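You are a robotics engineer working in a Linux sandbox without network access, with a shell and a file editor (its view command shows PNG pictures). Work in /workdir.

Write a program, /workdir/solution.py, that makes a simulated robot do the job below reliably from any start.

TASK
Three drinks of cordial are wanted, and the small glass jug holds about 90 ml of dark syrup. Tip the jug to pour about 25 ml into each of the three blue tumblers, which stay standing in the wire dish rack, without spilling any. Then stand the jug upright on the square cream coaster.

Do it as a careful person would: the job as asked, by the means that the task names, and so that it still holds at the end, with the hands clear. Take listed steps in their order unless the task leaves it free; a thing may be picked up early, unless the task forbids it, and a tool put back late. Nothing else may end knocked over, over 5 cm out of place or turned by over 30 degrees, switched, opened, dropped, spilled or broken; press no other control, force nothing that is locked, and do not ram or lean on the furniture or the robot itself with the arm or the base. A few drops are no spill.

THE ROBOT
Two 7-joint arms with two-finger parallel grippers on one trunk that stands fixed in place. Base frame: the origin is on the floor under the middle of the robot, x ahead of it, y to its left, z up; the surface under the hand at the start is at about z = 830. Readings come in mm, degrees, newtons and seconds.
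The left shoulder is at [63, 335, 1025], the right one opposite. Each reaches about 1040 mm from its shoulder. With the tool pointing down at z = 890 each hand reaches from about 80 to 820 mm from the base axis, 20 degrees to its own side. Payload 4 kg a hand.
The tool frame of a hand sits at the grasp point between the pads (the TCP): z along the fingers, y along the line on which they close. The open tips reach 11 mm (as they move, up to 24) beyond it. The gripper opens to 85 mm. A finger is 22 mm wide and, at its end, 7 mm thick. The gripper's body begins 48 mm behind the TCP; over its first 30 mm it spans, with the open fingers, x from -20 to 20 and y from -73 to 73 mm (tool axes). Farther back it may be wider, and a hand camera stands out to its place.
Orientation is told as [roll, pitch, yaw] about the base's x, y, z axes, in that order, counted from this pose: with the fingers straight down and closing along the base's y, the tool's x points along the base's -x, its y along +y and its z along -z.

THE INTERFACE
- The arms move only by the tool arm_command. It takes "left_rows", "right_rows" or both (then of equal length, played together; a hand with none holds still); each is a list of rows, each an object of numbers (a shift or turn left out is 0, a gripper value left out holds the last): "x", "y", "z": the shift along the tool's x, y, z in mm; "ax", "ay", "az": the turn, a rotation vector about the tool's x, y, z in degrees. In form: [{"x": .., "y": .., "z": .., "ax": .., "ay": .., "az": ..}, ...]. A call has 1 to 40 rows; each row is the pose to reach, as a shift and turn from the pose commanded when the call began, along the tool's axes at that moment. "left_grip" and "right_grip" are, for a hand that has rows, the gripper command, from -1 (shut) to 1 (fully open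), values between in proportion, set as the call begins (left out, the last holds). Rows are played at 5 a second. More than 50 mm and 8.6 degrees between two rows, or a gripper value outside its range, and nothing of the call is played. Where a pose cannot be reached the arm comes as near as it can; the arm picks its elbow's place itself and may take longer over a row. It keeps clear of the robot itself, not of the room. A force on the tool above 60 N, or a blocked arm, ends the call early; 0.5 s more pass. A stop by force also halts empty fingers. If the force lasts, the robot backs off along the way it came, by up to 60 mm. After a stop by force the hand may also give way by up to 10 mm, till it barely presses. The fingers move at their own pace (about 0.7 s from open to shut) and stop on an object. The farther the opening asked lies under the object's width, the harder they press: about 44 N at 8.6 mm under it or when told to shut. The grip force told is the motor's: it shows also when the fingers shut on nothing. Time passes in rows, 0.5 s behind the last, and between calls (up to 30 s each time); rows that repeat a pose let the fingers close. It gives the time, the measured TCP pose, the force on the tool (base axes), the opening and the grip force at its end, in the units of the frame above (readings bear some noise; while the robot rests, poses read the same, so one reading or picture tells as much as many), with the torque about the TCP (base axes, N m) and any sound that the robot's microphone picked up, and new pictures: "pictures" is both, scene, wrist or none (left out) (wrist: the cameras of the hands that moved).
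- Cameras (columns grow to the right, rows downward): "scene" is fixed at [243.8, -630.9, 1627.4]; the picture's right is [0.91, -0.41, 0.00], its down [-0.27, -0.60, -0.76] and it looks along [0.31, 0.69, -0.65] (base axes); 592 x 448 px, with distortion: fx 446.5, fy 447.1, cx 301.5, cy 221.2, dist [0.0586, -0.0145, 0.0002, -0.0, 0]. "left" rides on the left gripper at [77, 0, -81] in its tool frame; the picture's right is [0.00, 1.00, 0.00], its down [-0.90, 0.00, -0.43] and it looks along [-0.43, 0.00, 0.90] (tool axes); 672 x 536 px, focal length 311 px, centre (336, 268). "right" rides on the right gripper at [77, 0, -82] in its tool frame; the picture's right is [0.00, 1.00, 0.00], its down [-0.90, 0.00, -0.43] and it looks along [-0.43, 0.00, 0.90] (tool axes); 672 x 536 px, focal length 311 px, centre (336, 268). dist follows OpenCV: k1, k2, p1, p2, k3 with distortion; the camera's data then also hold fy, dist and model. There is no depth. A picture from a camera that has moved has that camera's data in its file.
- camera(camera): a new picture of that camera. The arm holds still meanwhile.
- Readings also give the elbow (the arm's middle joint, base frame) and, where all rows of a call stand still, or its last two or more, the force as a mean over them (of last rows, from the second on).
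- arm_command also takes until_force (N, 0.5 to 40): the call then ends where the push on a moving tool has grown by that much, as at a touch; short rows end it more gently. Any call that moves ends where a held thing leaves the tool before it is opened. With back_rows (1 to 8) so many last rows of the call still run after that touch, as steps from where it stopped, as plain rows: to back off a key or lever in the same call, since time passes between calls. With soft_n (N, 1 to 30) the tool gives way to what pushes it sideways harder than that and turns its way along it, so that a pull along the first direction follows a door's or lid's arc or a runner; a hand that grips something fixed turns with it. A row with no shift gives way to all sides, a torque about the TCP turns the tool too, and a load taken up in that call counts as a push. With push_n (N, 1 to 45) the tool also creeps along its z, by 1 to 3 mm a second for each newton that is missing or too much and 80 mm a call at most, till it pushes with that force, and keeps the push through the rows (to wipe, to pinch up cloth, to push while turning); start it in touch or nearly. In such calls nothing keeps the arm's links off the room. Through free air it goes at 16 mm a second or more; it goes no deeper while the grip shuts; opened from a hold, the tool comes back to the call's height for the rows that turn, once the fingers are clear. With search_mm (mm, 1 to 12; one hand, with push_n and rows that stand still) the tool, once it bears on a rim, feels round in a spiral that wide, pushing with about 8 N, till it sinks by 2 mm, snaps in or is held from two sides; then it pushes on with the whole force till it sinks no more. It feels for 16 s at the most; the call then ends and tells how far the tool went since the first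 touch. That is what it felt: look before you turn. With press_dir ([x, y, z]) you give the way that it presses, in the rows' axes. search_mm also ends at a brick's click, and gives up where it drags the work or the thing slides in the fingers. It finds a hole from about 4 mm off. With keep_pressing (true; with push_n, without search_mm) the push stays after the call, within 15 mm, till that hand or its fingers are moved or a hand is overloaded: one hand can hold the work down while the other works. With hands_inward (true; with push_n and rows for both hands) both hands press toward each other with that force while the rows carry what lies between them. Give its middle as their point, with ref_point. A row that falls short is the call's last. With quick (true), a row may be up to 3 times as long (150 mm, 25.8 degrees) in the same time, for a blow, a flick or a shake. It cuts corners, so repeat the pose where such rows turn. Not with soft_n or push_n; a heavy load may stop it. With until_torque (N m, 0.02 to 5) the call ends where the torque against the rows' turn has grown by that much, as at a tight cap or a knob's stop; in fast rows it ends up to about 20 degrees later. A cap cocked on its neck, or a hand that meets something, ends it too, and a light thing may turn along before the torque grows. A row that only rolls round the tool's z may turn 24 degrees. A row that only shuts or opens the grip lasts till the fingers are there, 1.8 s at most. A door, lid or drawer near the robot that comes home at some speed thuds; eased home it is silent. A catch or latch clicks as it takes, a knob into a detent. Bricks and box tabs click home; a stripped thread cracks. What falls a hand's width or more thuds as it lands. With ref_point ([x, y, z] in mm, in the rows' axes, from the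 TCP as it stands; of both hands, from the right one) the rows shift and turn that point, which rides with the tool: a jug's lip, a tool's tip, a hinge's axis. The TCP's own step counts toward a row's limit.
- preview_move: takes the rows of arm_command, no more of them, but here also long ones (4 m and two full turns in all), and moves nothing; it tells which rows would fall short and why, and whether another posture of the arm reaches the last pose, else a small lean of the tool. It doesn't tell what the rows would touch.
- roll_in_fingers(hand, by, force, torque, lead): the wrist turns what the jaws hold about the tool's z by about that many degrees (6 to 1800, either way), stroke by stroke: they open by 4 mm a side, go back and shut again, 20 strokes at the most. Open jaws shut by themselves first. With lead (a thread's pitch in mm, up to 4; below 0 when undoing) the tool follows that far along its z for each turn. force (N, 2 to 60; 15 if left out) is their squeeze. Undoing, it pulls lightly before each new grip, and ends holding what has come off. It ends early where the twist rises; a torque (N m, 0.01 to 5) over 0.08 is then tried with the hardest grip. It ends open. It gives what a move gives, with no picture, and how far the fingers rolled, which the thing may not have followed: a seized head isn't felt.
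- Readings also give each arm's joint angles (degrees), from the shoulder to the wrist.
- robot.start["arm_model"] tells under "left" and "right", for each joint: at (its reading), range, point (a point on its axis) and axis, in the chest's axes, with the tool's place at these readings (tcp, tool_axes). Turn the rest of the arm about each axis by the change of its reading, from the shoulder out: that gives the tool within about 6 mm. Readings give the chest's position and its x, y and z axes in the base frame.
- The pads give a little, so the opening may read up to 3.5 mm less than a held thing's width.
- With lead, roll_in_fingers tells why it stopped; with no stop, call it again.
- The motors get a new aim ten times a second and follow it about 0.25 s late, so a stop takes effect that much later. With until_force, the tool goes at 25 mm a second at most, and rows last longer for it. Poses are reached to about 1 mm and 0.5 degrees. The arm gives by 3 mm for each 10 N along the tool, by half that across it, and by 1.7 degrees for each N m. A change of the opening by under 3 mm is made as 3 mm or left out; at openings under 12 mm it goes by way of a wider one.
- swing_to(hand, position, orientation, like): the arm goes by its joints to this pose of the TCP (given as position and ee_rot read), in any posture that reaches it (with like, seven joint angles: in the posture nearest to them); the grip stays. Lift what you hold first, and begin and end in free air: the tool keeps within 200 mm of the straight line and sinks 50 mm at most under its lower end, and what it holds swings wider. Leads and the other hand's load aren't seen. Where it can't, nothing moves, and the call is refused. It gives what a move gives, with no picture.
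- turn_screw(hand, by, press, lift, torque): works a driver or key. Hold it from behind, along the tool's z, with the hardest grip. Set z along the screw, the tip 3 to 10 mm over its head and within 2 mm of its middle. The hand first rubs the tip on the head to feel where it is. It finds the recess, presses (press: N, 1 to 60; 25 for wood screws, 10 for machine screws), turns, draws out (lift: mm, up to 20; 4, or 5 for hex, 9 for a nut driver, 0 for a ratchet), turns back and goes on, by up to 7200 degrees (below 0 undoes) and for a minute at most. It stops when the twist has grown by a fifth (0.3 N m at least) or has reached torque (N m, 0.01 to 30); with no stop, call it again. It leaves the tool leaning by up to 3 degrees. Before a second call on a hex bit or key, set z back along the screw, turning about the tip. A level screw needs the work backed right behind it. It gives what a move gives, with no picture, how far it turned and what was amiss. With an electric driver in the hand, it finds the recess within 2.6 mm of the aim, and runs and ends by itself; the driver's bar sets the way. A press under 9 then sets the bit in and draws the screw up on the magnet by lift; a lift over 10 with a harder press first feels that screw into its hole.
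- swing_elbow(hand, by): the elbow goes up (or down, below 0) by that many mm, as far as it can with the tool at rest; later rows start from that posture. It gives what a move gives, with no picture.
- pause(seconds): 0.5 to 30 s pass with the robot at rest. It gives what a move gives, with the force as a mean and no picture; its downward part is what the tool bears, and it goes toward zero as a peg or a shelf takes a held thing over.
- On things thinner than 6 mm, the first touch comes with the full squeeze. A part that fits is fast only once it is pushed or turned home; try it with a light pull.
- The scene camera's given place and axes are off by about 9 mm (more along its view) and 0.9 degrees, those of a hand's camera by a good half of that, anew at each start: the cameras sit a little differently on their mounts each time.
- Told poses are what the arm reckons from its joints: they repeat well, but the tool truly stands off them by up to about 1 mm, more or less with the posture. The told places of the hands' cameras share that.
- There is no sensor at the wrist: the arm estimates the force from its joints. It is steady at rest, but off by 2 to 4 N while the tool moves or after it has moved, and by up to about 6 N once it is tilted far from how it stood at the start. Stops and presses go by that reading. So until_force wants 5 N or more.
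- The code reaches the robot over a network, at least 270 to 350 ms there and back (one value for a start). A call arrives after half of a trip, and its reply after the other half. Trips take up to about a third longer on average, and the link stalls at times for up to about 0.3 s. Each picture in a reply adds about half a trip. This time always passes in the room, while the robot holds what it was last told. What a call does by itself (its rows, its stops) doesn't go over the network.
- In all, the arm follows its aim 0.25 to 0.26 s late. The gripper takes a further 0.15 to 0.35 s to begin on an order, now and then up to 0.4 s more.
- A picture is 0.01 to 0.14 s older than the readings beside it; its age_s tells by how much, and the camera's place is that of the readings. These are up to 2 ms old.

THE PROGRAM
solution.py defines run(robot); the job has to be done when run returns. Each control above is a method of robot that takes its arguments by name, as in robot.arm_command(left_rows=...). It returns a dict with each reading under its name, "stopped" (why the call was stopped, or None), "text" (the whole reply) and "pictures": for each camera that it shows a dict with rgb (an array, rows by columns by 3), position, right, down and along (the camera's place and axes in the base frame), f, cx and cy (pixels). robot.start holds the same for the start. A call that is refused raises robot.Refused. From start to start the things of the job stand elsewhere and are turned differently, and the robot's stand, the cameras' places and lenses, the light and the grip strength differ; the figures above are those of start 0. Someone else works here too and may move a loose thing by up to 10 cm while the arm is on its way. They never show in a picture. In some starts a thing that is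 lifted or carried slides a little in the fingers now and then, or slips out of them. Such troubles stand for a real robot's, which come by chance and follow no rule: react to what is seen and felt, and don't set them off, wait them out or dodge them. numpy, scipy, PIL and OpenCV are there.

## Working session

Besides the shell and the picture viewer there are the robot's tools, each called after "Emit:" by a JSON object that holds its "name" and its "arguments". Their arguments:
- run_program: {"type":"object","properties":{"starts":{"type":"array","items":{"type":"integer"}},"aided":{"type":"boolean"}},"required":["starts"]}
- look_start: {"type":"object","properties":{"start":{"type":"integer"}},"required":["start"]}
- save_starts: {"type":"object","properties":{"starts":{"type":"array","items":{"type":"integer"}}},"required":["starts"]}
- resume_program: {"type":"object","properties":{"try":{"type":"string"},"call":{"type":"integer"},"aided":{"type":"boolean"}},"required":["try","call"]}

Start 0 reads:
clock: 0.0
left_position: [345.2, 148.2, 1198.4]
left_ee_rot: [0.0, 0.0, -0.1]
left_ft_force: [0.0, 0.0, 0.0]
left_ft_torque: [0.0, 0.0, 0.0]
left_opening: 85.3
left_finger_force: 0.1
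left_joint angles: [29.8, 4.2, -2.8, 74.1, 0.2, 101.6, 147.5]
left_elbow: [89.0, 319.0, 1444.0]
right_position: [355.3, -122.8, 1197.8]
right_ee_rot: [0.0, 0.0, 0.0]
right_ft_force: [0.0, 0.0, 0.0]
right_ft_torque: [0.0, 0.0, 0.0]
right_opening: 85.3
right_finger_force: 0.2
right_joint angles: [33.5, 7.3, -1.6, 70.7, 0.2, 102.0, 145.0]
right_elbow: [108.0, -305.0, 1441.9]
chest position: [0.0, 0.2, 1024.9]
chest axes: [[1.0, 0.0, 0.0], [0.0, 1.0, 0.0], [0.0, 0.0, 1.0]]
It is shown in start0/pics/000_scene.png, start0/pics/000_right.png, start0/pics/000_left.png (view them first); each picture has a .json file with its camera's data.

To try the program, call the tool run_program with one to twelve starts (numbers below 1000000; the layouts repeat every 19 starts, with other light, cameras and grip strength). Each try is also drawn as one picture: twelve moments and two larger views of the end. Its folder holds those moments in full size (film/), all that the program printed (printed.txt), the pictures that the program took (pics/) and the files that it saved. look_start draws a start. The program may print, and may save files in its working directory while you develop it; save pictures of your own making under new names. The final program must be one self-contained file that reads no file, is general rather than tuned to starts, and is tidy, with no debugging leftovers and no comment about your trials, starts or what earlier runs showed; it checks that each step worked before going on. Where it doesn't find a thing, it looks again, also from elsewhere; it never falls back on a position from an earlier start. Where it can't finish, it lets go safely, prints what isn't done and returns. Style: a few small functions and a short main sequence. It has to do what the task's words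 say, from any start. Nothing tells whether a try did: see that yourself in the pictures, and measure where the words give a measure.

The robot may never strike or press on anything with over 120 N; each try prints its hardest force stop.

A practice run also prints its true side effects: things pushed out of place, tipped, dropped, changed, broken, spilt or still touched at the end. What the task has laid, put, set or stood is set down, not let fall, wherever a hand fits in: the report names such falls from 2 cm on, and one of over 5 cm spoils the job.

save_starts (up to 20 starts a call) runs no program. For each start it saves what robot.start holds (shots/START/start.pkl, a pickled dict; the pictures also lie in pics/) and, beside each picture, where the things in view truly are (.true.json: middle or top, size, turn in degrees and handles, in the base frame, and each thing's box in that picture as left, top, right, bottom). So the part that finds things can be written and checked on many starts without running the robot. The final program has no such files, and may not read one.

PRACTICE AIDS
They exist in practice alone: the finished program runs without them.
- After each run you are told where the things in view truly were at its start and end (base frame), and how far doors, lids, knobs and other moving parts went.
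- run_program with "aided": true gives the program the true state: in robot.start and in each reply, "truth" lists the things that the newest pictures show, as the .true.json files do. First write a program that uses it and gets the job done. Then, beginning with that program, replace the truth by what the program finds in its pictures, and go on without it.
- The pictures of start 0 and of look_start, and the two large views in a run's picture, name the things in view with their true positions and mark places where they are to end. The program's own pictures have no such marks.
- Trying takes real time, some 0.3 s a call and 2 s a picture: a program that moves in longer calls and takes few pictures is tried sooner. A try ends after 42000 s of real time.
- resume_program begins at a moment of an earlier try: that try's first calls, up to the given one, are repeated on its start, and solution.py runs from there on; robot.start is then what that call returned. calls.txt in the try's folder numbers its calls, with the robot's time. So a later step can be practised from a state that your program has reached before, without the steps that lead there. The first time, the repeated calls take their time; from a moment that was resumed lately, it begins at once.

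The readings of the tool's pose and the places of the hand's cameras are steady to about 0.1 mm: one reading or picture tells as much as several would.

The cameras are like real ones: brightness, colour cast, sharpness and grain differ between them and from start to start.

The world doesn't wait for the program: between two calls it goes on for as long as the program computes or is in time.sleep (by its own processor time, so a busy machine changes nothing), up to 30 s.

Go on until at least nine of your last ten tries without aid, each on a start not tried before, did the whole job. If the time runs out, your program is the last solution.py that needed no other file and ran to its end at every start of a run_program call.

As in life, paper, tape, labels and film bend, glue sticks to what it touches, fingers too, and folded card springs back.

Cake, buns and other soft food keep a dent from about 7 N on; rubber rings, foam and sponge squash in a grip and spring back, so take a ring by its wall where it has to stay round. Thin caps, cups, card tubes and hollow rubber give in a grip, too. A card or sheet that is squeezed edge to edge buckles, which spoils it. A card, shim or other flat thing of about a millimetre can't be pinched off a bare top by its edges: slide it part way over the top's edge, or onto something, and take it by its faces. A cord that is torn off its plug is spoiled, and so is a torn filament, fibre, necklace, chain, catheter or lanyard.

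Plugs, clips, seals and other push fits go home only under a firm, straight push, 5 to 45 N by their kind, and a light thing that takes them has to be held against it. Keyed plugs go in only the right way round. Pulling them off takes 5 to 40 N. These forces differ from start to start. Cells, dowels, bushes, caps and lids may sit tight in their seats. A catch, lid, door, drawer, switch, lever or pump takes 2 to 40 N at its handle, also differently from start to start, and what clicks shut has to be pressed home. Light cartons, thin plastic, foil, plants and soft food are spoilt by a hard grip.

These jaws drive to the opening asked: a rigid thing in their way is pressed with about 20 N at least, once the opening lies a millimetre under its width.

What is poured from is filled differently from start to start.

```bash
cd /workdir; ls -laR . | head -50; nproc; free -g; python3 -c "import cv2, numpy, scipy; print(cv2.__version__, numpy.__version__, scipy.__version__)"; python3 --version
```

```text
.:
total 16
drwxr-xr-x  4 agent agent 4096 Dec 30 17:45 .
drwxr-xr-x 22 root  root  4096 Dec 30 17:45 ..
drwxr-xr-x  2 agent agent 4096 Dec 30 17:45 pics
drwxr-xr-x  3 agent agent 4096 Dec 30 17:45 start0

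./pics:
total 8
drwxr-xr-x 2 agent agent 4096 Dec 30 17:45 .
drwxr-xr-x 4 agent agent 4096 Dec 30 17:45 ..

./start0:
total 12
drwxr-xr-x 3 agent agent 4096 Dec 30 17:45 .
drwxr-xr-x 4 agent agent 4096 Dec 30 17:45 ..
drwxr-xr-x 2 agent agent 4096 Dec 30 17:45 pics

./start0/pics:
total 1272
drwxr-xr-x 2 agent agent   4096 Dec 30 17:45 .
drwxr-xr-x 3 agent agent   4096 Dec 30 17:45 ..
-rw-r--r-- 1 agent agent    190 Jan  1  1970 000_left.json
-rw-r--r-- 1 agent agent 436635 Jan  1  1970 000_left.png
-rw-r--r-- 1 agent agent    195 Jan  1  1970 000_right.json
-rw-r--r-- 1 agent agent 448299 Jan  1  1970 000_right.png
-rw-r--r-- 1 agent agent    272 Jan  1  1970 000_scene.json
-rw-r--r-- 1 agent agent 391307 Jan  1  1970 000_scene.png
2
               total        used        free      shared  buff/cache   available
Mem:               3           0           3           0           0           3
Swap:              0           0           0
4.12.0 2.3.5 1.16.1
Python 3.13.15
```

View /workdir/start0/pics/000_scene.png

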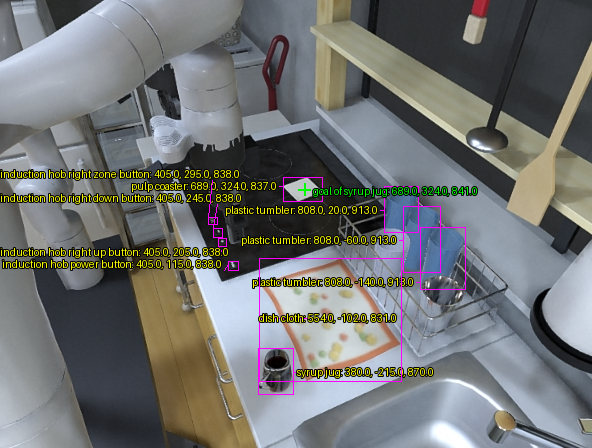

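View /workdir/start0/pics/000_right.png

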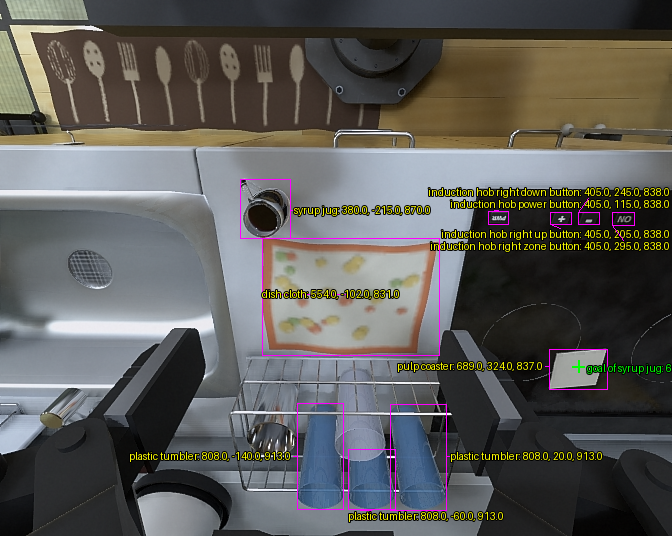

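View /workdir/start0/pics/000_left.png

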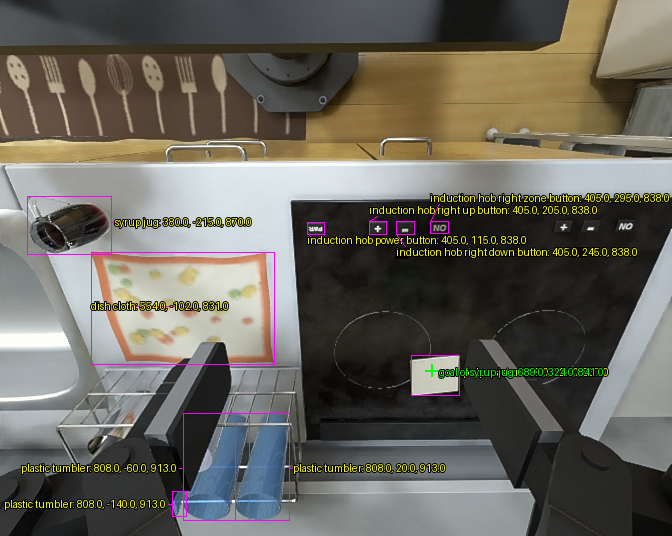

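Emit:
{"name": "save_starts", "arguments": {"starts": [0,1,2,3,4,5,6,7,8,9,10,11,12,13,14,15,16,17,18]}}

```text
shots/0: start.pkl, pics/000_scene.true.json, pics/000_right.true.json, pics/000_left.true.json
shots/1: start.pkl, pics/000_scene.true.json, pics/000_right.true.json, pics/000_left.true.json
shots/2: start.pkl, pics/000_scene.true.json, pics/000_right.true.json, pics/000_left.true.json
shots/3: start.pkl, pics/000_scene.true.json, pics/000_right.true.json, pics/000_left.true.json
shots/4: start.pkl, pics/000_scene.true.json, pics/000_right.true.json, pics/000_left.true.json
shots/5: start.pkl, pics/000_scene.true.json, pics/000_right.true.json, pics/000_left.true.json
shots/6: start.pkl, pics/000_scene.true.json, pics/000_right.true.json, pics/000_left.true.json
shots/7: start.pkl, pics/000_scene.true.json, pics/000_right.true.json, pics/000_left.true.json
shots/8: start.pkl, pics/000_scene.true.json, pics/000_right.true.json, pics/000_left.true.json
shots/9: start.pkl, pics/000_scene.true.json, pics/000_right.true.json, pics/000_left.true.json
shots/10: start.pkl, pics/000_scene.true.json, pics/000_right.true.json, pics/000_left.true.json
shots/11: start.pkl, pics/000_scene.true.json, pics/000_right.true.json, pics/000_left.true.json
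shots/12: start.pkl, pics/000_scene.true.json, pics/000_right.true.json, pics/000_left.true.json
shots/13: start.pkl, pics/000_scene.true.json, pics/000_right.true.json, pics/000_left.true.json
shots/14: start.pkl, pics/000_scene.true.json, pics/000_right.true.json, pics/000_left.true.json
shots/15: start.pkl, pics/000_scene.true.json, pics/000_right.true.json, pics/000_left.true.json
shots/16: start.pkl, pics/000_scene.true.json, pics/000_right.true.json, pics/000_left.true.json
shots/17: start.pkl, pics/000_scene.true.json, pics/000_right.true.json, pics/000_left.true.json
shots/18: start.pkl, pics/000_scene.true.json, pics/000_right.true.json, pics/000_left.true.json
```

```bash
cd /workdir; cat start0/pics/*.json
```

```text
{"position": [268.0, 147.8, 1280.1], "right": [0.0014, 1.0, -0.0015], "down": [0.9029, -0.0006, 0.43], "along": [0.43, -0.002, -0.9029], "f": 311.2, "cx": 336.0, "cy": 268.0, "age_s": 0.043}{"position": [278.7, -123.6, 1279.4], "right": [0.0002, 1.0, -0.0014], "down": [0.9029, 0.0004, 0.4297], "along": [0.4297, -0.0013, -0.9029], "f": 311.2, "cx": 336.0, "cy": 268.0, "age_s": 0.044}{"position": [243.8, -630.9, 1627.4], "right": [0.9109, -0.4127, 0.0], "down": [-0.2699, -0.5959, -0.7564], "along": [0.3121, 0.689, -0.6542], "f": 446.5, "cx": 301.5, "cy": 221.2, "fy": 447.1, "dist": [0.0586, -0.0145, 0.0002, -0.0, 0], "model": "radial", "age_s": 0.025}
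```

```bash
cd /workdir; ls -R shots/0; cat shots/0/pics/000_scene.true.json; echo; cat shots/0/pics/000_right.true.json; python3 -c "
import pickle
s=pickle.load(open('shots/0/start.pkl','rb'))
for k,v in s.items():
    if k=='pictures':
        for c,p in v.items(): print(c,{a:(b.shape if a=='rgb' else b) for a,b in p.items()})
    else: print(k,':',v)
"
```

```text
shots/0:
pics
start.pkl

shots/0/pics:
000_left.json
000_left.png
000_left.true.json
000_right.json
000_right.png
000_right.true.json
000_scene.json
000_scene.png
000_scene.true.json
{"time_s": 0.0, "things": [{"name": "syrup jug", "centre": [380.0, -215.0, 870.0], "size": [56.0, 79.0, 80.0], "yaw": 119.0, "tilt": 0, "foot_top_z": [830.0, 910.0], "box": [258, 348, 293, 394]}, {"name": "plastic tumbler", "centre": [808.0, 20.0, 913.0], "size": [72.0, 68.0, 150.0], "yaw": 0.0, "tilt": 0, "foot_top_z": [838.0, 988.0], "box": [384, 186, 418, 232]}, {"name": "plastic tumbler", "centre": [808.0, -60.0, 913.0], "size": [72.0, 68.0, 150.0], "yaw": 0.0, "tilt": 0, "foot_top_z": [838.0, 988.0], "box": [403, 206, 440, 272]}, {"name": "plastic tumbler", "centre": [808.0, -140.0, 913.0], "size": [72.0, 68.0, 150.0], "yaw": 0.0, "tilt": 0, "foot_top_z": [838.0, 988.0], "box": [420, 227, 465, 289]}, {"name": "pulp coaster", "centre": [689.0, 324.0, 837.0], "size": [85.0, 85.0, 2.0], "yaw": -172.0, "tilt": 0, "foot_top_z": [836.0, 838.0], "box": [283, 177, 322, 201]}, {"name": "induction hob power button", "centre": [405.0, 115.0, 838.0], "handles": [[405.0, 115.0, 840.0]], "moves": "slides", "axis": [0.0, 0.0, -1.0], "now": -0.0, "shut_open": [0.0, 2.0], "box": [228, 261, 238, 270]}, {"name": "induction hob right up button", "centre": [405.0, 205.0, 838.0], "handles": [[405.0, 205.0, 840.0]], "moves": "slides", "axis":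 [0.0, 0.0, -1.0], "now": -0.0, "shut_open": [0.0, 2.0], "box": [218, 238, 226, 246]}, {"name": "induction hob right down button", "centre": [405.0, 245.0, 838.0], "handles": [[405.0, 245.0, 840.0]], "moves": "slides", "axis": [0.0, 0.0, -1.0], "now": -0.0, "shut_open": [0.0, 2.0], "box": [213, 228, 222, 237]}, {"name": "induction hob right zone button", "centre": [405.0, 295.0, 838.0], "handles": [[405.0, 295.0, 840.0]], "moves": "slides", "axis": [0.0, 0.0, -1.0], "now": -0.0, "shut_open": [0.0, 2.0], "box": [208, 217, 217, 224]}, {"name": "dish cloth", "centre": [554.0, -102.0, 831.0], "corners": [[659.0, 30.0, 832.0], [445.0, 37.0, 831.0], [441.0, -230.0, 831.0], [655.0, -237.0, 831.0]], "top_z": 832.0, "own_corners": [[445.0, 37.0, 831.0], [441.0, -230.0, 831.0], [655.0, -237.0, 831.0], [659.0, 30.0, 832.0]], "lies_open": 1.0, "box": [259, 258, 401, 381]}]}
{"time_s": 0.0, "things": [{"name": "syrup jug", "centre": [380.0, -215.0, 870.0], "size": [56.0, 79.0, 80.0], "yaw": 119.0, "tilt": 0, "foot_top_z": [830.0, 910.0], "box": [240, 179, 290, 238]}, {"name": "plastic tumbler", "centre": [808.0, 20.0, 913.0], "size": [72.0, 68.0, 150.0], "yaw": 0.0, "tilt": 0, "foot_top_z": [838.0, 988.0], "box": [390, 404, 446, 510]}, {"name": "plastic tumbler", "centre": [808.0, -60.0, 913.0], "size": [72.0, 68.0, 150.0], "yaw": 0.0, "tilt": 0, "foot_top_z": [838.0, 988.0], "box": [348, 449, 395, 509]}, {"name": "plastic tumbler", "centre": [808.0, -140.0, 913.0], "size": [72.0, 68.0, 150.0], "yaw": 0.0, "tilt": 0, "foot_top_z": [838.0, 988.0], "box": [297, 403, 343, 509]}, {"name": "pulp coaster", "centre": [689.0, 324.0, 837.0], "size": [85.0, 85.0, 2.0], "yaw": -172.0, "tilt": 0, "foot_top_z": [836.0, 838.0], "box": [549, 349, 607, 389]}, {"name": "induction hob power button", "centre":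 [405.0, 115.0, 838.0], "handles": [[405.0, 115.0, 840.0]], "moves": "slides", "axis": [0.0, 0.0, -1.0], "now": -0.0, "shut_open": [0.0, 2.0], "box": [488, 211, 508, 224]}, {"name": "induction hob right up button", "centre": [405.0, 205.0, 838.0], "handles": [[405.0, 205.0, 840.0]], "moves": "slides", "axis": [0.0, 0.0, -1.0], "now": -0.0, "shut_open": [0.0, 2.0], "box": [550, 212, 571, 224]}, {"name": "induction hob right down button", "centre": [405.0, 245.0, 838.0], "handles": [[405.0, 245.0, 840.0]], "moves": "slides", "axis": [0.0, 0.0, -1.0], "now": -0.0, "shut_open": [0.0, 2.0], "box": [578, 212, 599, 224]}, {"name": "induction hob right zone button", "centre": [405.0, 295.0, 838.0], "handles": [[405.0, 295.0, 840.0]], "moves": "slides", "axis": [0.0, 0.0, -1.0], "now": -0.0, "shut_open": [0.0, 2.0], "box": [612, 212, 634, 225]}, {"name": "dish cloth", "centre": [554.0, -102.0, 831.0], "corners": [[659.0, 30.0, 832.0], [445.0, 37.0, 831.0], [441.0, -230.0, 831.0], [655.0, -237.0, 831.0]], "top_z": 832.0, "own_corners": [[445.0, 37.0, 831.0], [441.0, -230.0, 831.0], [655.0, -237.0, 831.0], [659.0, 30.0, 832.0]], "lies_open": 1.0, "box": [262, 238, 439, 355]}]}stopped : None
text : clock: 0.0
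left_position: [345.2, 148.2, 1198.4]
left_ee_rot: [0.0, 0.0, -0.1]
left_ft_force: [0.0, 0.0, 0.0]
left_ft_torque: [0.0, 0.0, 0.0]
left_opening: 85.3
left_finger_force: 0.1
left_joint angles: [29.8, 4.2, -2.8, 74.1, 0.2, 101.6, 147.5]
left_elbow: [89.0, 319.0, 1444.0]
right_position: [355.3, -122.8, 1197.8]
right_ee_rot: [0.0, 0.0, 0.0]
right_ft_force: [0.0, 0.0, 0.0]
right_ft_torque: [0.0, 0.0, 0.0]
right_opening: 85.3
right_finger_force: 0.2
right_joint angles: [33.5, 7.3, -1.6, 70.7, 0.2, 102.0, 145.0]
right_elbow: [108.0, -305.0, 1441.9]
chest position: [0.0, 0.2, 1024.9]
chest axes: [[1.0, 0.0, 0.0], [0.0, 1.0, 0.0], [0.0, 0.0, 1.0]]
clock : 0.0
left_position : [345.2, 148.2, 1198.4]
left_ee_rot : [0.0, 0.0, -0.1]
left_ft_force : [0.0, 0.0, 0.0]
left_ft_torque : [0.0, 0.0, 0.0]
left_opening : 85.3
left_finger_force : 0.1
left_joint angles : [29.8, 4.2, -2.8, 74.1, 0.2, 101.6, 147.5]
left_elbow : [89.0, 319.0, 1444.0]
right_position : [355.3, -122.8, 1197.8]
right_ee_rot : [0.0, 0.0, 0.0]
right_ft_force : [0.0, 0.0, 0.0]
right_ft_torque : [0.0, 0.0, 0.0]
right_opening : 85.3
right_finger_force : 0.2
right_joint angles : [33.5, 7.3, -1.6, 70.7, 0.2, 102.0, 145.0]
right_elbow : [108.0, -305.0, 1441.9]
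chest position : [0.0, 0.2, 1024.9]
chest axes : [[1.0, 0.0, 0.0], [0.0, 1.0, 0.0], [0.0, 0.0, 1.0]]
scene {'position': array([ 243.8, -630.9, 1627.4]), 'right': array([ 0.9109, -0.4127,  0.    ]), 'down': array([-0.2699, -0.5959, -0.7564]), 'along': array([ 0.3121,  0.689 , -0.6542]), 'f': 446.5, 'cx': 301.5, 'cy': 221.2, 'fy': 447.1, 'dist': array([ 0.0586, -0.0145,  0.0002, -0.    ,  0.    ]), 'model': 'radial', 'age_s': 0.025, 'rgb': (448, 592, 3)}
right {'position': array([ 278.7, -123.6, 1279.4]), 'right': array([ 2.0e-04,  1.0e+00, -1.4e-03]), 'down': array([9.029e-01, 4.000e-04, 4.297e-01]), 'along': array([ 0.4297, -0.0013, -0.9029]), 'f': 311.2, 'cx': 336.0, 'cy': 268.0, 'age_s': 0.044, 'rgb': (536, 672, 3)}
left {'position': array([ 268. ,  147.8, 1280.1]), 'right': array([ 0.0014,  1.    , -0.0015]), 'down': array([ 9.029e-01, -6.000e-04,  4.300e-01]), 'along': array([ 0.43  , -0.002 , -0.9029]), 'f': 311.2, 'cx': 336.0, 'cy': 268.0, 'age_s': 0.043, 'rgb': (536, 672, 3)}
arm_model : {'left': {'at': [29.77, 4.22, -2.85, 74.13, 0.23, 101.64, 147.49], 'range': [[-175.0, 175.0], [-126.0, 126.0], [-175.0, 175.0], [2.0, 145.0], [-175.0, 175.0], [-117.0, 117.0], [-175.0, 175.0]], 'point': [[60.0, 330.0, -128.4], [62.7, 334.7, 0.0], [79.3, 332.5, 209.8], [89.3, 319.5, 419.6], [257.9, 204.2, 461.8], [345.2, 148.2, 483.2], [345.1, 148.1, 315.7]], 'axis': [[0.0, 0.0, -1.0], [0.4966, 0.868, 0.0], [0.0639, -0.0365, 0.9973], [0.539, 0.8423, -0.0037], [0.8253, -0.5273, 0.202], [0.5383, 0.8427, 0.0002], [0.0003, 0.0001, -1.0]], 'slides': [False, False, False, False, False, False, False], 'tcp': [345.2, 148.1, 173.7], 'tool_axes': [[-1.0, 0.0011, -0.0003], [0.0011, 1.0, 0.0001], [0.0003, 0.0001, -1.0]]}, 'right': {'at': [33.46, 7.32, -1.64, 70.69, 0.21, 101.98, 144.97], 'range':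 [[-175.0, 175.0], [-126.0, 126.0], [-175.0, 175.0], [2.0, 145.0], [-175.0, 175.0], [-117.0, 117.0], [-175.0, 175.0]], 'point': [[60.0, -330.0, -128.4], [63.0, -334.5, 0.0], [88.8, -325.0, 208.7], [107.5, -305.0, 417.4], [270.8, -182.8, 460.7], [355.6, -123.2, 482.7], [355.5, -123.0, 315.3]], 'axis': [[0.0, 0.0, 1.0], [-0.5513, 0.8343, 0.0], [-0.1063, -0.0702, -0.9919], [-0.5747, 0.8184, 0.0036], [-0.8009, -0.5615, -0.2078], [-0.5741, 0.8188, 0.0001], [-0.0001, -0.0002, 1.0]], 'slides': [False, False, False, False, False, False, False], 'tcp': [355.5, -122.9, 173.2], 'tool_axes': [[-1.0, 0.0, -0.0001], [0.0, 1.0, 0.0002], [0.0001, 0.0002, -1.0]]}}
```

```bash
cd /workdir; cat > tab.py <<'E'
import json,pickle,sys
for s in range(19):
    T={}
    for c in ['scene','right','left']:
        for t in json.load(open(f'shots/{s}/pics/000_{c}.true.json'))['things']:
            if 'button' in t['name']: continue
            T[(t['name'],tuple(t['centre']))]=t
    st=pickle.load(open(f'shots/{s}/start.pkl','rb'))
    print(s, st['left_position'],st['right_position'],st['chest position'],st['pictures']['scene']['position'], st['pictures']['right']['f'],st['pictures']['left']['f'], 'dist' in st['pictures']['right'])
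    for k,t in sorted(T.items()):
        print('    ',t['name'],t['centre'],t.get('size'),t.get('yaw'),t.get('foot_top_z'))
E
python3 tab.py
python3 -c "
from PIL import Image
for c in ['scene','right']:
  for part in range(3):
    ims=[Image.open(f'shots/{s}/pics/000_{c}.png') for s in range(part*6+1,part*6+7)]
    w,h=ims[0].size
    M=Image.new('RGB',(w*3,h*2))
    for i,im in enumerate(ims): M.paste(im,((i%3)*w,(i//3)*h))
    M.save(f'pics/m_{c}_{part}.png')
"
```

```text
0 [345.2, 148.2, 1198.4] [355.3, -122.8, 1197.8] [0.0, 0.2, 1024.9] [ 243.8 -630.9 1627.4] 311.2 311.2 False
     dish cloth [554.0, -102.0, 831.0] None None None
     plastic tumbler [808.0, -140.0, 913.0] [72.0, 68.0, 150.0] 0.0 [838.0, 988.0]
     plastic tumbler [808.0, -60.0, 913.0] [72.0, 68.0, 150.0] 0.0 [838.0, 988.0]
     plastic tumbler [808.0, 20.0, 913.0] [72.0, 68.0, 150.0] 0.0 [838.0, 988.0]
     pulp coaster [689.0, 324.0, 837.0] [85.0, 85.0, 2.0] -172.0 [836.0, 838.0]
     syrup jug [380.0, -215.0, 870.0] [56.0, 79.0, 80.0] 119.0 [830.0, 910.0]
1 [349.0, 141.2, 1223.8] [338.7, -165.4, 1197.9] [0.0, -0.1, 1024.8] [ 506.4 -707.2 1627.4] 311.2 311.2 False
     chopstick pot [668.0, -130.0, 903.0] [76.0, 72.0, 130.0] 0.0 [838.0, 968.0]
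     dish cloth [504.0, -152.0, 831.0] None None None
     plastic tumbler [758.0, -190.0, 913.0] [72.0, 68.0, 150.0] 0.0 [838.0, 988.0]
     plastic tumbler [758.0, -110.0, 913.0] [72.0, 68.0, 150.0] 0.0 [838.0, 988.0]
     plastic tumbler [758.0, -30.0, 913.0] [72.0, 68.0, 150.0] 0.0 [838.0, 988.0]
     pulp coaster [622.0, 201.0, 837.0] [85.0, 85.0, 2.0] 109.0 [836.0, 838.0]
     skimmer [748.0, -220.0, 1369.0] [68.0, 68.0, 278.0] -90.0 [1230.0, 1508.0]
     syrup jug [297.0, -127.0, 870.0] [56.0, 79.0, 80.0] -29.0 [830.0, 910.0]
2 [365.0, 91.8, 1224.0] [315.4, -204.9, 1197.7] [-0.0, 0.3, 1024.8] [ 311.4  705.1 1534.9] 311.2 311.2 False
     dish cloth [504.0, -152.0, 831.0] None None None
     plastic tumbler [758.0, -190.0, 913.0] [72.0, 68.0, 150.0] 0.0 [838.0, 988.0]
     plastic tumbler [758.0, -110.0, 913.0] [72.0, 68.0, 150.0] 0.0 [838.0, 988.0]
     plastic tumbler [758.0, -30.0, 913.0] [72.0, 68.0, 150.0] 0.0 [838.0, 988.0]
     pulp coaster [622.0, 98.0, 837.0] [85.0, 85.0, 2.0] 66.0 [836.0, 838.0]
     skimmer [748.0, -220.0, 1369.0] [68.0, 68.0, 278.0] -90.0 [1230.0, 1508.0]
     syrup jug [335.0, -131.0, 870.0] [56.0, 79.0, 80.0] -107.0 [830.0, 910.0]
3 [356.8, 119.0, 1198.3] [342.4, -155.3, 1198.4] [0.1, -0.0, 1024.9] [ 604.6 -708.2 1530. ] 311.2 311.2 False
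     chopstick pot [668.0, -80.0, 903.0] [76.0, 72.0, 130.0] 0.0 [838.0, 968.0]
     dish cloth [504.0, -102.0, 831.0] None None None
     plastic tumbler [758.0, -140.0, 913.0] [72.0, 68.0, 150.0] 0.0 [838.0, 988.0]
     plastic tumbler [758.0, -60.0, 913.0] [72.0, 68.0, 150.0] 0.0 [838.0, 988.0]
     plastic tumbler [758.0, 20.0, 913.0] [72.0, 68.0, 150.0] 0.0 [838.0, 988.0]
     pulp coaster [575.0, 229.0, 837.0] [85.0, 85.0, 2.0] 154.0 [836.0, 838.0]
     skimmer [748.0, -170.0, 1369.0] [68.0, 68.0, 278.0] -90.0 [1230.0, 1508.0]
     syrup jug [303.0, -68.0, 870.0] [56.0, 79.0, 80.0] -80.0 [830.0, 910.0]
     wooden spatula [752.0, -279.0, 1331.0] [62.0, 6.0, 353.0] -90.0 [1155.0, 1508.0]
4 [344.1, 151.7, 1197.6] [328.7, -182.5, 1198.0] [-0.0, -0.0, 1024.7] [ 690.6  590.3 1762. ] 311.2 311.2 False
     dish cloth [504.0, -102.0, 831.0] None None None
     plastic tumbler [758.0, -140.0, 913.0] [72.0, 68.0, 150.0] 0.0 [838.0, 988.0]
     plastic tumbler [758.0, -60.0, 913.0] [72.0, 68.0, 150.0] 0.0 [838.0, 988.0]
     plastic tumbler [758.0, 20.0, 913.0] [72.0, 68.0, 150.0] 0.0 [838.0, 988.0]
     pulp coaster [565.0, 293.0, 837.0] [85.0, 85.0, 2.0] -127.0 [836.0, 838.0]
     skimmer [748.0, -170.0, 1369.0] [68.0, 68.0, 278.0] -90.0 [1230.0, 1508.0]
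     syrup jug [301.0, -190.0, 870.0] [56.0, 79.0, 80.0] 18.0 [830.0, 910.0]
     wooden spatula [752.0, -279.0, 1331.0] [62.0, 6.0, 353.0] -90.0 [1155.0, 1508.0]
5 [345.8, 148.3, 1198.2] [365.5, -89.4, 1224.1] [-0.0, -0.1, 1024.7] [ 712.9  823.7 1524.1] 311.2 311.2 False
     chopstick pot [668.0, -30.0, 903.0] [76.0, 72.0, 130.0] 0.0 [838.0, 968.0]
     dish cloth [504.0, -52.0, 831.0] None None None
     plastic tumbler [758.0, -90.0, 913.0] [72.0, 68.0, 150.0] 0.0 [838.0, 988.0]
     plastic tumbler [758.0, -10.0, 913.0] [72.0, 68.0, 150.0] 0.0 [838.0, 988.0]
     plastic tumbler [758.0, 70.0, 913.0] [72.0, 68.0, 150.0] 0.0 [838.0, 988.0]
     pot brush [760.0, -20.0, 1439.0] [28.0, 18.0, 138.0] -90.0 [1370.0, 1508.0]
     pulp coaster [612.0, 278.0, 837.0] [85.0, 85.0, 2.0] -58.0 [836.0, 838.0]
     skimmer [748.0, -120.0, 1369.0] [68.0, 68.0, 278.0] -90.0 [1230.0, 1508.0]
     syrup jug [345.0, 80.0, 870.0] [56.0, 79.0, 80.0] 90.0 [830.0, 910.0]
     wooden spatula [752.0, -229.0, 1331.0] [62.0, 6.0, 353.0] -90.0 [1155.0, 1508.0]
6 [331.5, 177.8, 1197.9] [333.0, -174.0, 1198.5] [0.0, -0.0, 1024.7] [ 254.4  751.6 1591.9] 311.2 311.2 False
     dish cloth [554.0, -102.0, 831.0] None None None
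     plastic tumbler [808.0, -140.0, 913.0] [72.0, 68.0, 150.0] 0.0 [838.0, 988.0]
     plastic tumbler [808.0, -60.0, 913.0] [72.0, 68.0, 150.0] 0.0 [838.0, 988.0]
     plastic tumbler [808.0, 20.0, 913.0] [72.0, 68.0, 150.0] 0.0 [838.0, 988.0]
     pulp coaster [692.0, 230.0, 837.0] [85.0, 85.0, 2.0] 133.0 [836.0, 838.0]
     syrup jug [392.0, -42.0, 870.0] [56.0, 79.0, 80.0] -88.0 [830.0, 910.0]
7 [338.5, 164.8, 1197.7] [329.7, -180.7, 1197.8] [0.0, -0.1, 1024.7] [ 652.5  579.  1769.9] 311.2 311.2 False
     dish cloth [504.0, -102.0, 831.0] None None None
     plastic tumbler [758.0, -140.0, 913.0] [72.0, 68.0, 150.0] 0.0 [838.0, 988.0]
     plastic tumbler [758.0, -60.0, 913.0] [72.0, 68.0, 150.0] 0.0 [838.0, 988.0]
     plastic tumbler [758.0, 20.0, 913.0] [72.0, 68.0, 150.0] 0.0 [838.0, 988.0]
     pulp coaster [552.0, 259.0, 837.0] [85.0, 85.0, 2.0] -26.0 [836.0, 838.0]
     skimmer [748.0, -170.0, 1369.0] [68.0, 68.0, 278.0] -90.0 [1230.0, 1508.0]
     syrup jug [358.0, -155.0, 870.0] [56.0, 79.0, 80.0] 3.0 [830.0, 910.0]
     wooden spatula [752.0, -279.0, 1331.0] [62.0, 6.0, 353.0] -90.0 [1155.0, 1508.0]
8 [377.3, 262.9, 1198.5] [369.6, -68.8, 1219.0] [0.1, 0.1, 1024.7] [ 490.2 -568.4 1636.1] 311.2 311.2 False
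     chopstick pot [668.0, -30.0, 903.0] [76.0, 72.0, 130.0] 0.0 [838.0, 968.0]
     dish cloth [504.0, -52.0, 831.0] None None None
     plastic tumbler [758.0, -90.0, 913.0] [72.0, 68.0, 150.0] 0.0 [838.0, 988.0]
     plastic tumbler [758.0, -10.0, 913.0] [72.0, 68.0, 150.0] 0.0 [838.0, 988.0]
     plastic tumbler [758.0, 70.0, 913.0] [72.0, 68.0, 150.0] 0.0 [838.0, 988.0]
     pot brush [760.0, -20.0, 1439.0] [28.0, 18.0, 138.0] -90.0 [1370.0, 1508.0]
     pulp coaster [581.0, 340.0, 837.0] [85.0, 85.0, 2.0] 145.0 [836.0, 838.0]
     skimmer [748.0, -120.0, 1369.0] [68.0, 68.0, 278.0] -90.0 [1230.0, 1508.0]
     syrup jug [353.0, 87.0, 870.0] [56.0, 79.0, 80.0] 176.0 [830.0, 910.0]
     wooden spatula [752.0, -229.0, 1331.0] [62.0, 6.0, 353.0] -90.0 [1155.0, 1508.0]
9 [349.6, 137.7, 1198.0] [325.3, -190.2, 1198.7] [0.0, -0.1, 1024.7] [ 406.8 -708.6 1586.2] 311.2 311.2 False
     dish cloth [504.0, -152.0, 831.0] None None None
     plastic tumbler [758.0, -190.0, 913.0] [72.0, 68.0, 150.0] 0.0 [838.0, 988.0]
     plastic tumbler [758.0, -110.0, 913.0] [72.0, 68.0, 150.0] 0.0 [838.0, 988.0]
     plastic tumbler [758.0, -30.0, 913.0] [72.0, 68.0, 150.0] 0.0 [838.0, 988.0]
     pulp coaster [610.0, 263.0, 837.0] [85.0, 85.0, 2.0] -146.0 [836.0, 838.0]
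     skimmer [748.0, -220.0, 1369.0] [68.0, 68.0, 278.0] -90.0 [1230.0, 1508.0]
     syrup jug [337.0, -94.0, 870.0] [56.0, 79.0, 80.0] -15.0 [830.0, 910.0]
10 [345.5, 147.5, 1198.0] [357.9, -116.0, 1198.0] [-0.0, 0.0, 1024.7] [ -29.4 -849.8 1770.9] 311.2 311.2 False
     chopstick pot [668.0, -80.0, 903.0] [76.0, 72.0, 130.0] 0.0 [838.0, 968.0]
     dish cloth [504.0, -102.0, 831.0] None None None
     plastic tumbler [758.0, -140.0, 913.0] [72.0, 68.0, 150.0] 0.0 [838.0, 988.0]
     plastic tumbler [758.0, -60.0, 913.0] [72.0, 68.0, 150.0] 0.0 [838.0, 988.0]
     plastic tumbler [758.0, 20.0, 913.0] [72.0, 68.0, 150.0] 0.0 [838.0, 988.0]
     pulp coaster [550.0, 261.0, 837.0] [85.0, 85.0, 2.0] -22.0 [836.0, 838.0]
     skimmer [748.0, -170.0, 1369.0] [68.0, 68.0, 278.0] -90.0 [1230.0, 1508.0]
     syrup jug [335.0, -25.0, 870.0] [56.0, 79.0, 80.0] 82.0 [830.0, 910.0]
     wooden spatula [752.0, -279.0, 1331.0] [62.0, 6.0, 353.0] -90.0 [1155.0, 1508.0]
11 [354.6, 125.6, 1221.5] [343.7, -153.2, 1197.9] [-0.1, 0.2, 1024.9] [ 620.7  512.1 1787.2] 311.2 311.2 False
     chopstick pot [668.0, -80.0, 903.0] [76.0, 72.0, 130.0] 0.0 [838.0, 968.0]
     dish cloth [504.0, -102.0, 831.0] None None None
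     plastic tumbler [758.0, -140.0, 913.0] [72.0, 68.0, 150.0] 0.0 [838.0, 988.0]
     plastic tumbler [758.0, -60.0, 913.0] [72.0, 68.0, 150.0] 0.0 [838.0, 988.0]
     plastic tumbler [758.0, 20.0, 913.0] [72.0, 68.0, 150.0] 0.0 [838.0, 988.0]
     pulp coaster [562.0, 158.0, 837.0] [85.0, 85.0, 2.0] -168.0 [836.0, 838.0]
     skimmer [748.0, -170.0, 1369.0] [68.0, 68.0, 278.0] -90.0 [1230.0, 1508.0]
     syrup jug [312.0, -79.0, 870.0] [56.0, 79.0, 80.0] 128.0 [830.0, 910.0]
     wooden spatula [752.0, -279.0, 1331.0] [62.0, 6.0, 353.0] -90.0 [1155.0, 1508.0]
12 [368.4, 76.6, 1198.1] [326.7, -186.8, 1197.7] [-0.1, 0.1, 1024.8] [ 321.6 -590.4 1765.6] 311.2 311.2 False
     dish cloth [504.0, -152.0, 831.0] None None None
     plastic tumbler [758.0, -190.0, 913.0] [72.0, 68.0, 150.0] 0.0 [838.0, 988.0]
     plastic tumbler [758.0, -110.0, 913.0] [72.0, 68.0, 150.0] 0.0 [838.0, 988.0]
     plastic tumbler [758.0, -30.0, 913.0] [72.0, 68.0, 150.0] 0.0 [838.0, 988.0]
     pulp coaster [553.0, 108.0, 837.0] [85.0, 85.0, 2.0] 75.0 [836.0, 838.0]
     skimmer [748.0, -220.0, 1369.0] [68.0, 68.0, 278.0] -90.0 [1230.0, 1508.0]
     syrup jug [307.0, -207.0, 870.0] [56.0, 79.0, 80.0] 3.0 [830.0, 910.0]
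13 [362.8, 99.2, 1198.1] [320.7, -195.8, 1197.6] [-0.2, 0.0, 1024.9] [ 570.7 -777.3 1536.9] 311.2 311.2 False
     dish cloth [504.0, -152.0, 831.0] None None None
     plastic tumbler [758.0, -190.0, 913.0] [72.0, 68.0, 150.0] 0.0 [838.0, 988.0]
     plastic tumbler [758.0, -110.0, 913.0] [72.0, 68.0, 150.0] 0.0 [838.0, 988.0]
     plastic tumbler [758.0, -30.0, 913.0] [72.0, 68.0, 150.0] 0.0 [838.0, 988.0]
     pulp coaster [634.0, 192.0, 837.0] [85.0, 85.0, 2.0] -122.0 [836.0, 838.0]
     skimmer [748.0, -220.0, 1369.0] [68.0, 68.0, 278.0] -90.0 [1230.0, 1508.0]
     syrup jug [300.0, -244.0, 870.0] [56.0, 79.0, 80.0] -167.0 [830.0, 910.0]
14 [355.6, 123.1, 1198.2] [336.9, -167.3, 1197.8] [0.0, -0.2, 1024.9] [ 743.3  660.5 1570.3] 311.2 311.2 False
     dish cloth [554.0, -152.0, 831.0] None None None
     plastic tumbler [808.0, -190.0, 913.0] [72.0, 68.0, 150.0] 0.0 [838.0, 988.0]
     plastic tumbler [808.0, -110.0, 913.0] [72.0, 68.0, 150.0] 0.0 [838.0, 988.0]
     plastic tumbler [808.0, -30.0, 913.0] [72.0, 68.0, 150.0] 0.0 [838.0, 988.0]
     pulp coaster [629.0, 188.0, 837.0] [85.0, 85.0, 2.0] -132.0 [836.0, 838.0]
     syrup jug [369.0, -255.0, 870.0] [56.0, 79.0, 80.0] -144.0 [830.0, 910.0]
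15 [352.5, 131.1, 1197.9] [324.5, -190.4, 1198.1] [0.1, -0.0, 1024.7] [ 270.4 -765.6 1535.2] 311.2 311.2 False
     dish cloth [504.0, -152.0, 831.0] None None None
     plastic tumbler [758.0, -190.0, 913.0] [72.0, 68.0, 150.0] 0.0 [838.0, 988.0]
     plastic tumbler [758.0, -110.0, 913.0] [72.0, 68.0, 150.0] 0.0 [838.0, 988.0]
     plastic tumbler [758.0, -30.0, 913.0] [72.0, 68.0, 150.0] 0.0 [838.0, 988.0]
     pulp coaster [650.0, 116.0, 837.0] [85.0, 85.0, 2.0] 11.0 [836.0, 838.0]
     skimmer [748.0, -220.0, 1369.0] [68.0, 68.0, 278.0] -90.0 [1230.0, 1508.0]
     syrup jug [318.0, -57.0, 870.0] [56.0, 79.0, 80.0] 144.0 [830.0, 910.0]
16 [327.4, 184.1, 1197.9] [350.0, -137.7, 1198.0] [-0.0, -0.1, 1024.7] [ 270.3 -578.6 1664.4] 311.2 311.2 False
     chopstick pot [668.0, -80.0, 903.0] [76.0, 72.0, 130.0] 0.0 [838.0, 968.0]
     dish cloth [504.0, -102.0, 831.0] None None None
     plastic tumbler [758.0, -140.0, 913.0] [72.0, 68.0, 150.0] 0.0 [838.0, 988.0]
     plastic tumbler [758.0, -60.0, 913.0] [72.0, 68.0, 150.0] 0.0 [838.0, 988.0]
     plastic tumbler [758.0, 20.0, 913.0] [72.0, 68.0, 150.0] 0.0 [838.0, 988.0]
     pulp coaster [598.0, 312.0, 837.0] [85.0, 85.0, 2.0] -131.0 [836.0, 838.0]
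     skimmer [748.0, -170.0, 1369.0] [68.0, 68.0, 278.0] -90.0 [1230.0, 1508.0]
     syrup jug [332.0, -1.0, 870.0] [56.0, 79.0, 80.0] 54.0 [830.0, 910.0]
     wooden spatula [752.0, -279.0, 1331.0] [62.0, 6.0, 353.0] -90.0 [1155.0, 1508.0]
17 [340.3, 160.1, 1197.8] [346.6, -148.5, 1198.7] [0.1, 0.1, 1024.6] [ 695.1  541.2 1755.5] 311.2 311.2 False
     dish cloth [554.0, -102.0, 831.0] None None None
     plastic tumbler [808.0, -140.0, 913.0] [72.0, 68.0, 150.0] 0.0 [838.0, 988.0]
     plastic tumbler [808.0, -60.0, 913.0] [72.0, 68.0, 150.0] 0.0 [838.0, 988.0]
     plastic tumbler [808.0, 20.0, 913.0] [72.0, 68.0, 150.0] 0.0 [838.0, 988.0]
     pulp coaster [644.0, 156.0, 837.0] [85.0, 85.0, 2.0] -97.0 [836.0, 838.0]
     syrup jug [355.0, -130.0, 870.0] [56.0, 79.0, 80.0] 31.0 [830.0, 910.0]
18 [367.5, 79.2, 1198.4] [377.5, -262.0, 1198.0] [0.1, 0.0, 1024.8] [ 610.2 -655.3 1662.9] 311.2 311.2 False
     chopstick pot [668.0, -130.0, 903.0] [76.0, 72.0, 130.0] 0.0 [838.0, 968.0]
     dish cloth [504.0, -152.0, 831.0] None None None
     plastic tumbler [758.0, -190.0, 913.0] [72.0, 68.0, 150.0] 0.0 [838.0, 988.0]
     plastic tumbler [758.0, -110.0, 913.0] [72.0, 68.0, 150.0] 0.0 [838.0, 988.0]
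     plastic tumbler [758.0, -30.0, 913.0] [72.0, 68.0, 150.0] 0.0 [838.0, 988.0]
     pulp coaster [490.0, 167.0, 837.0] [85.0, 85.0, 2.0] -68.0 [836.0, 838.0]
     skimmer [748.0, -220.0, 1369.0] [68.0, 68.0, 278.0] -90.0 [1230.0, 1508.0]
     steel cup [698.0, -270.0, 888.0] [80.0, 76.0, 100.0] 0.0 [838.0, 938.0]
     syrup jug [334.0, -206.0, 870.0] [56.0, 79.0, 80.0] 85.0 [830.0, 910.0]
     wooden spatula [752.0, -329.0, 1331.0] [62.0, 6.0, 353.0] -90.0 [1155.0, 1508.0]
```

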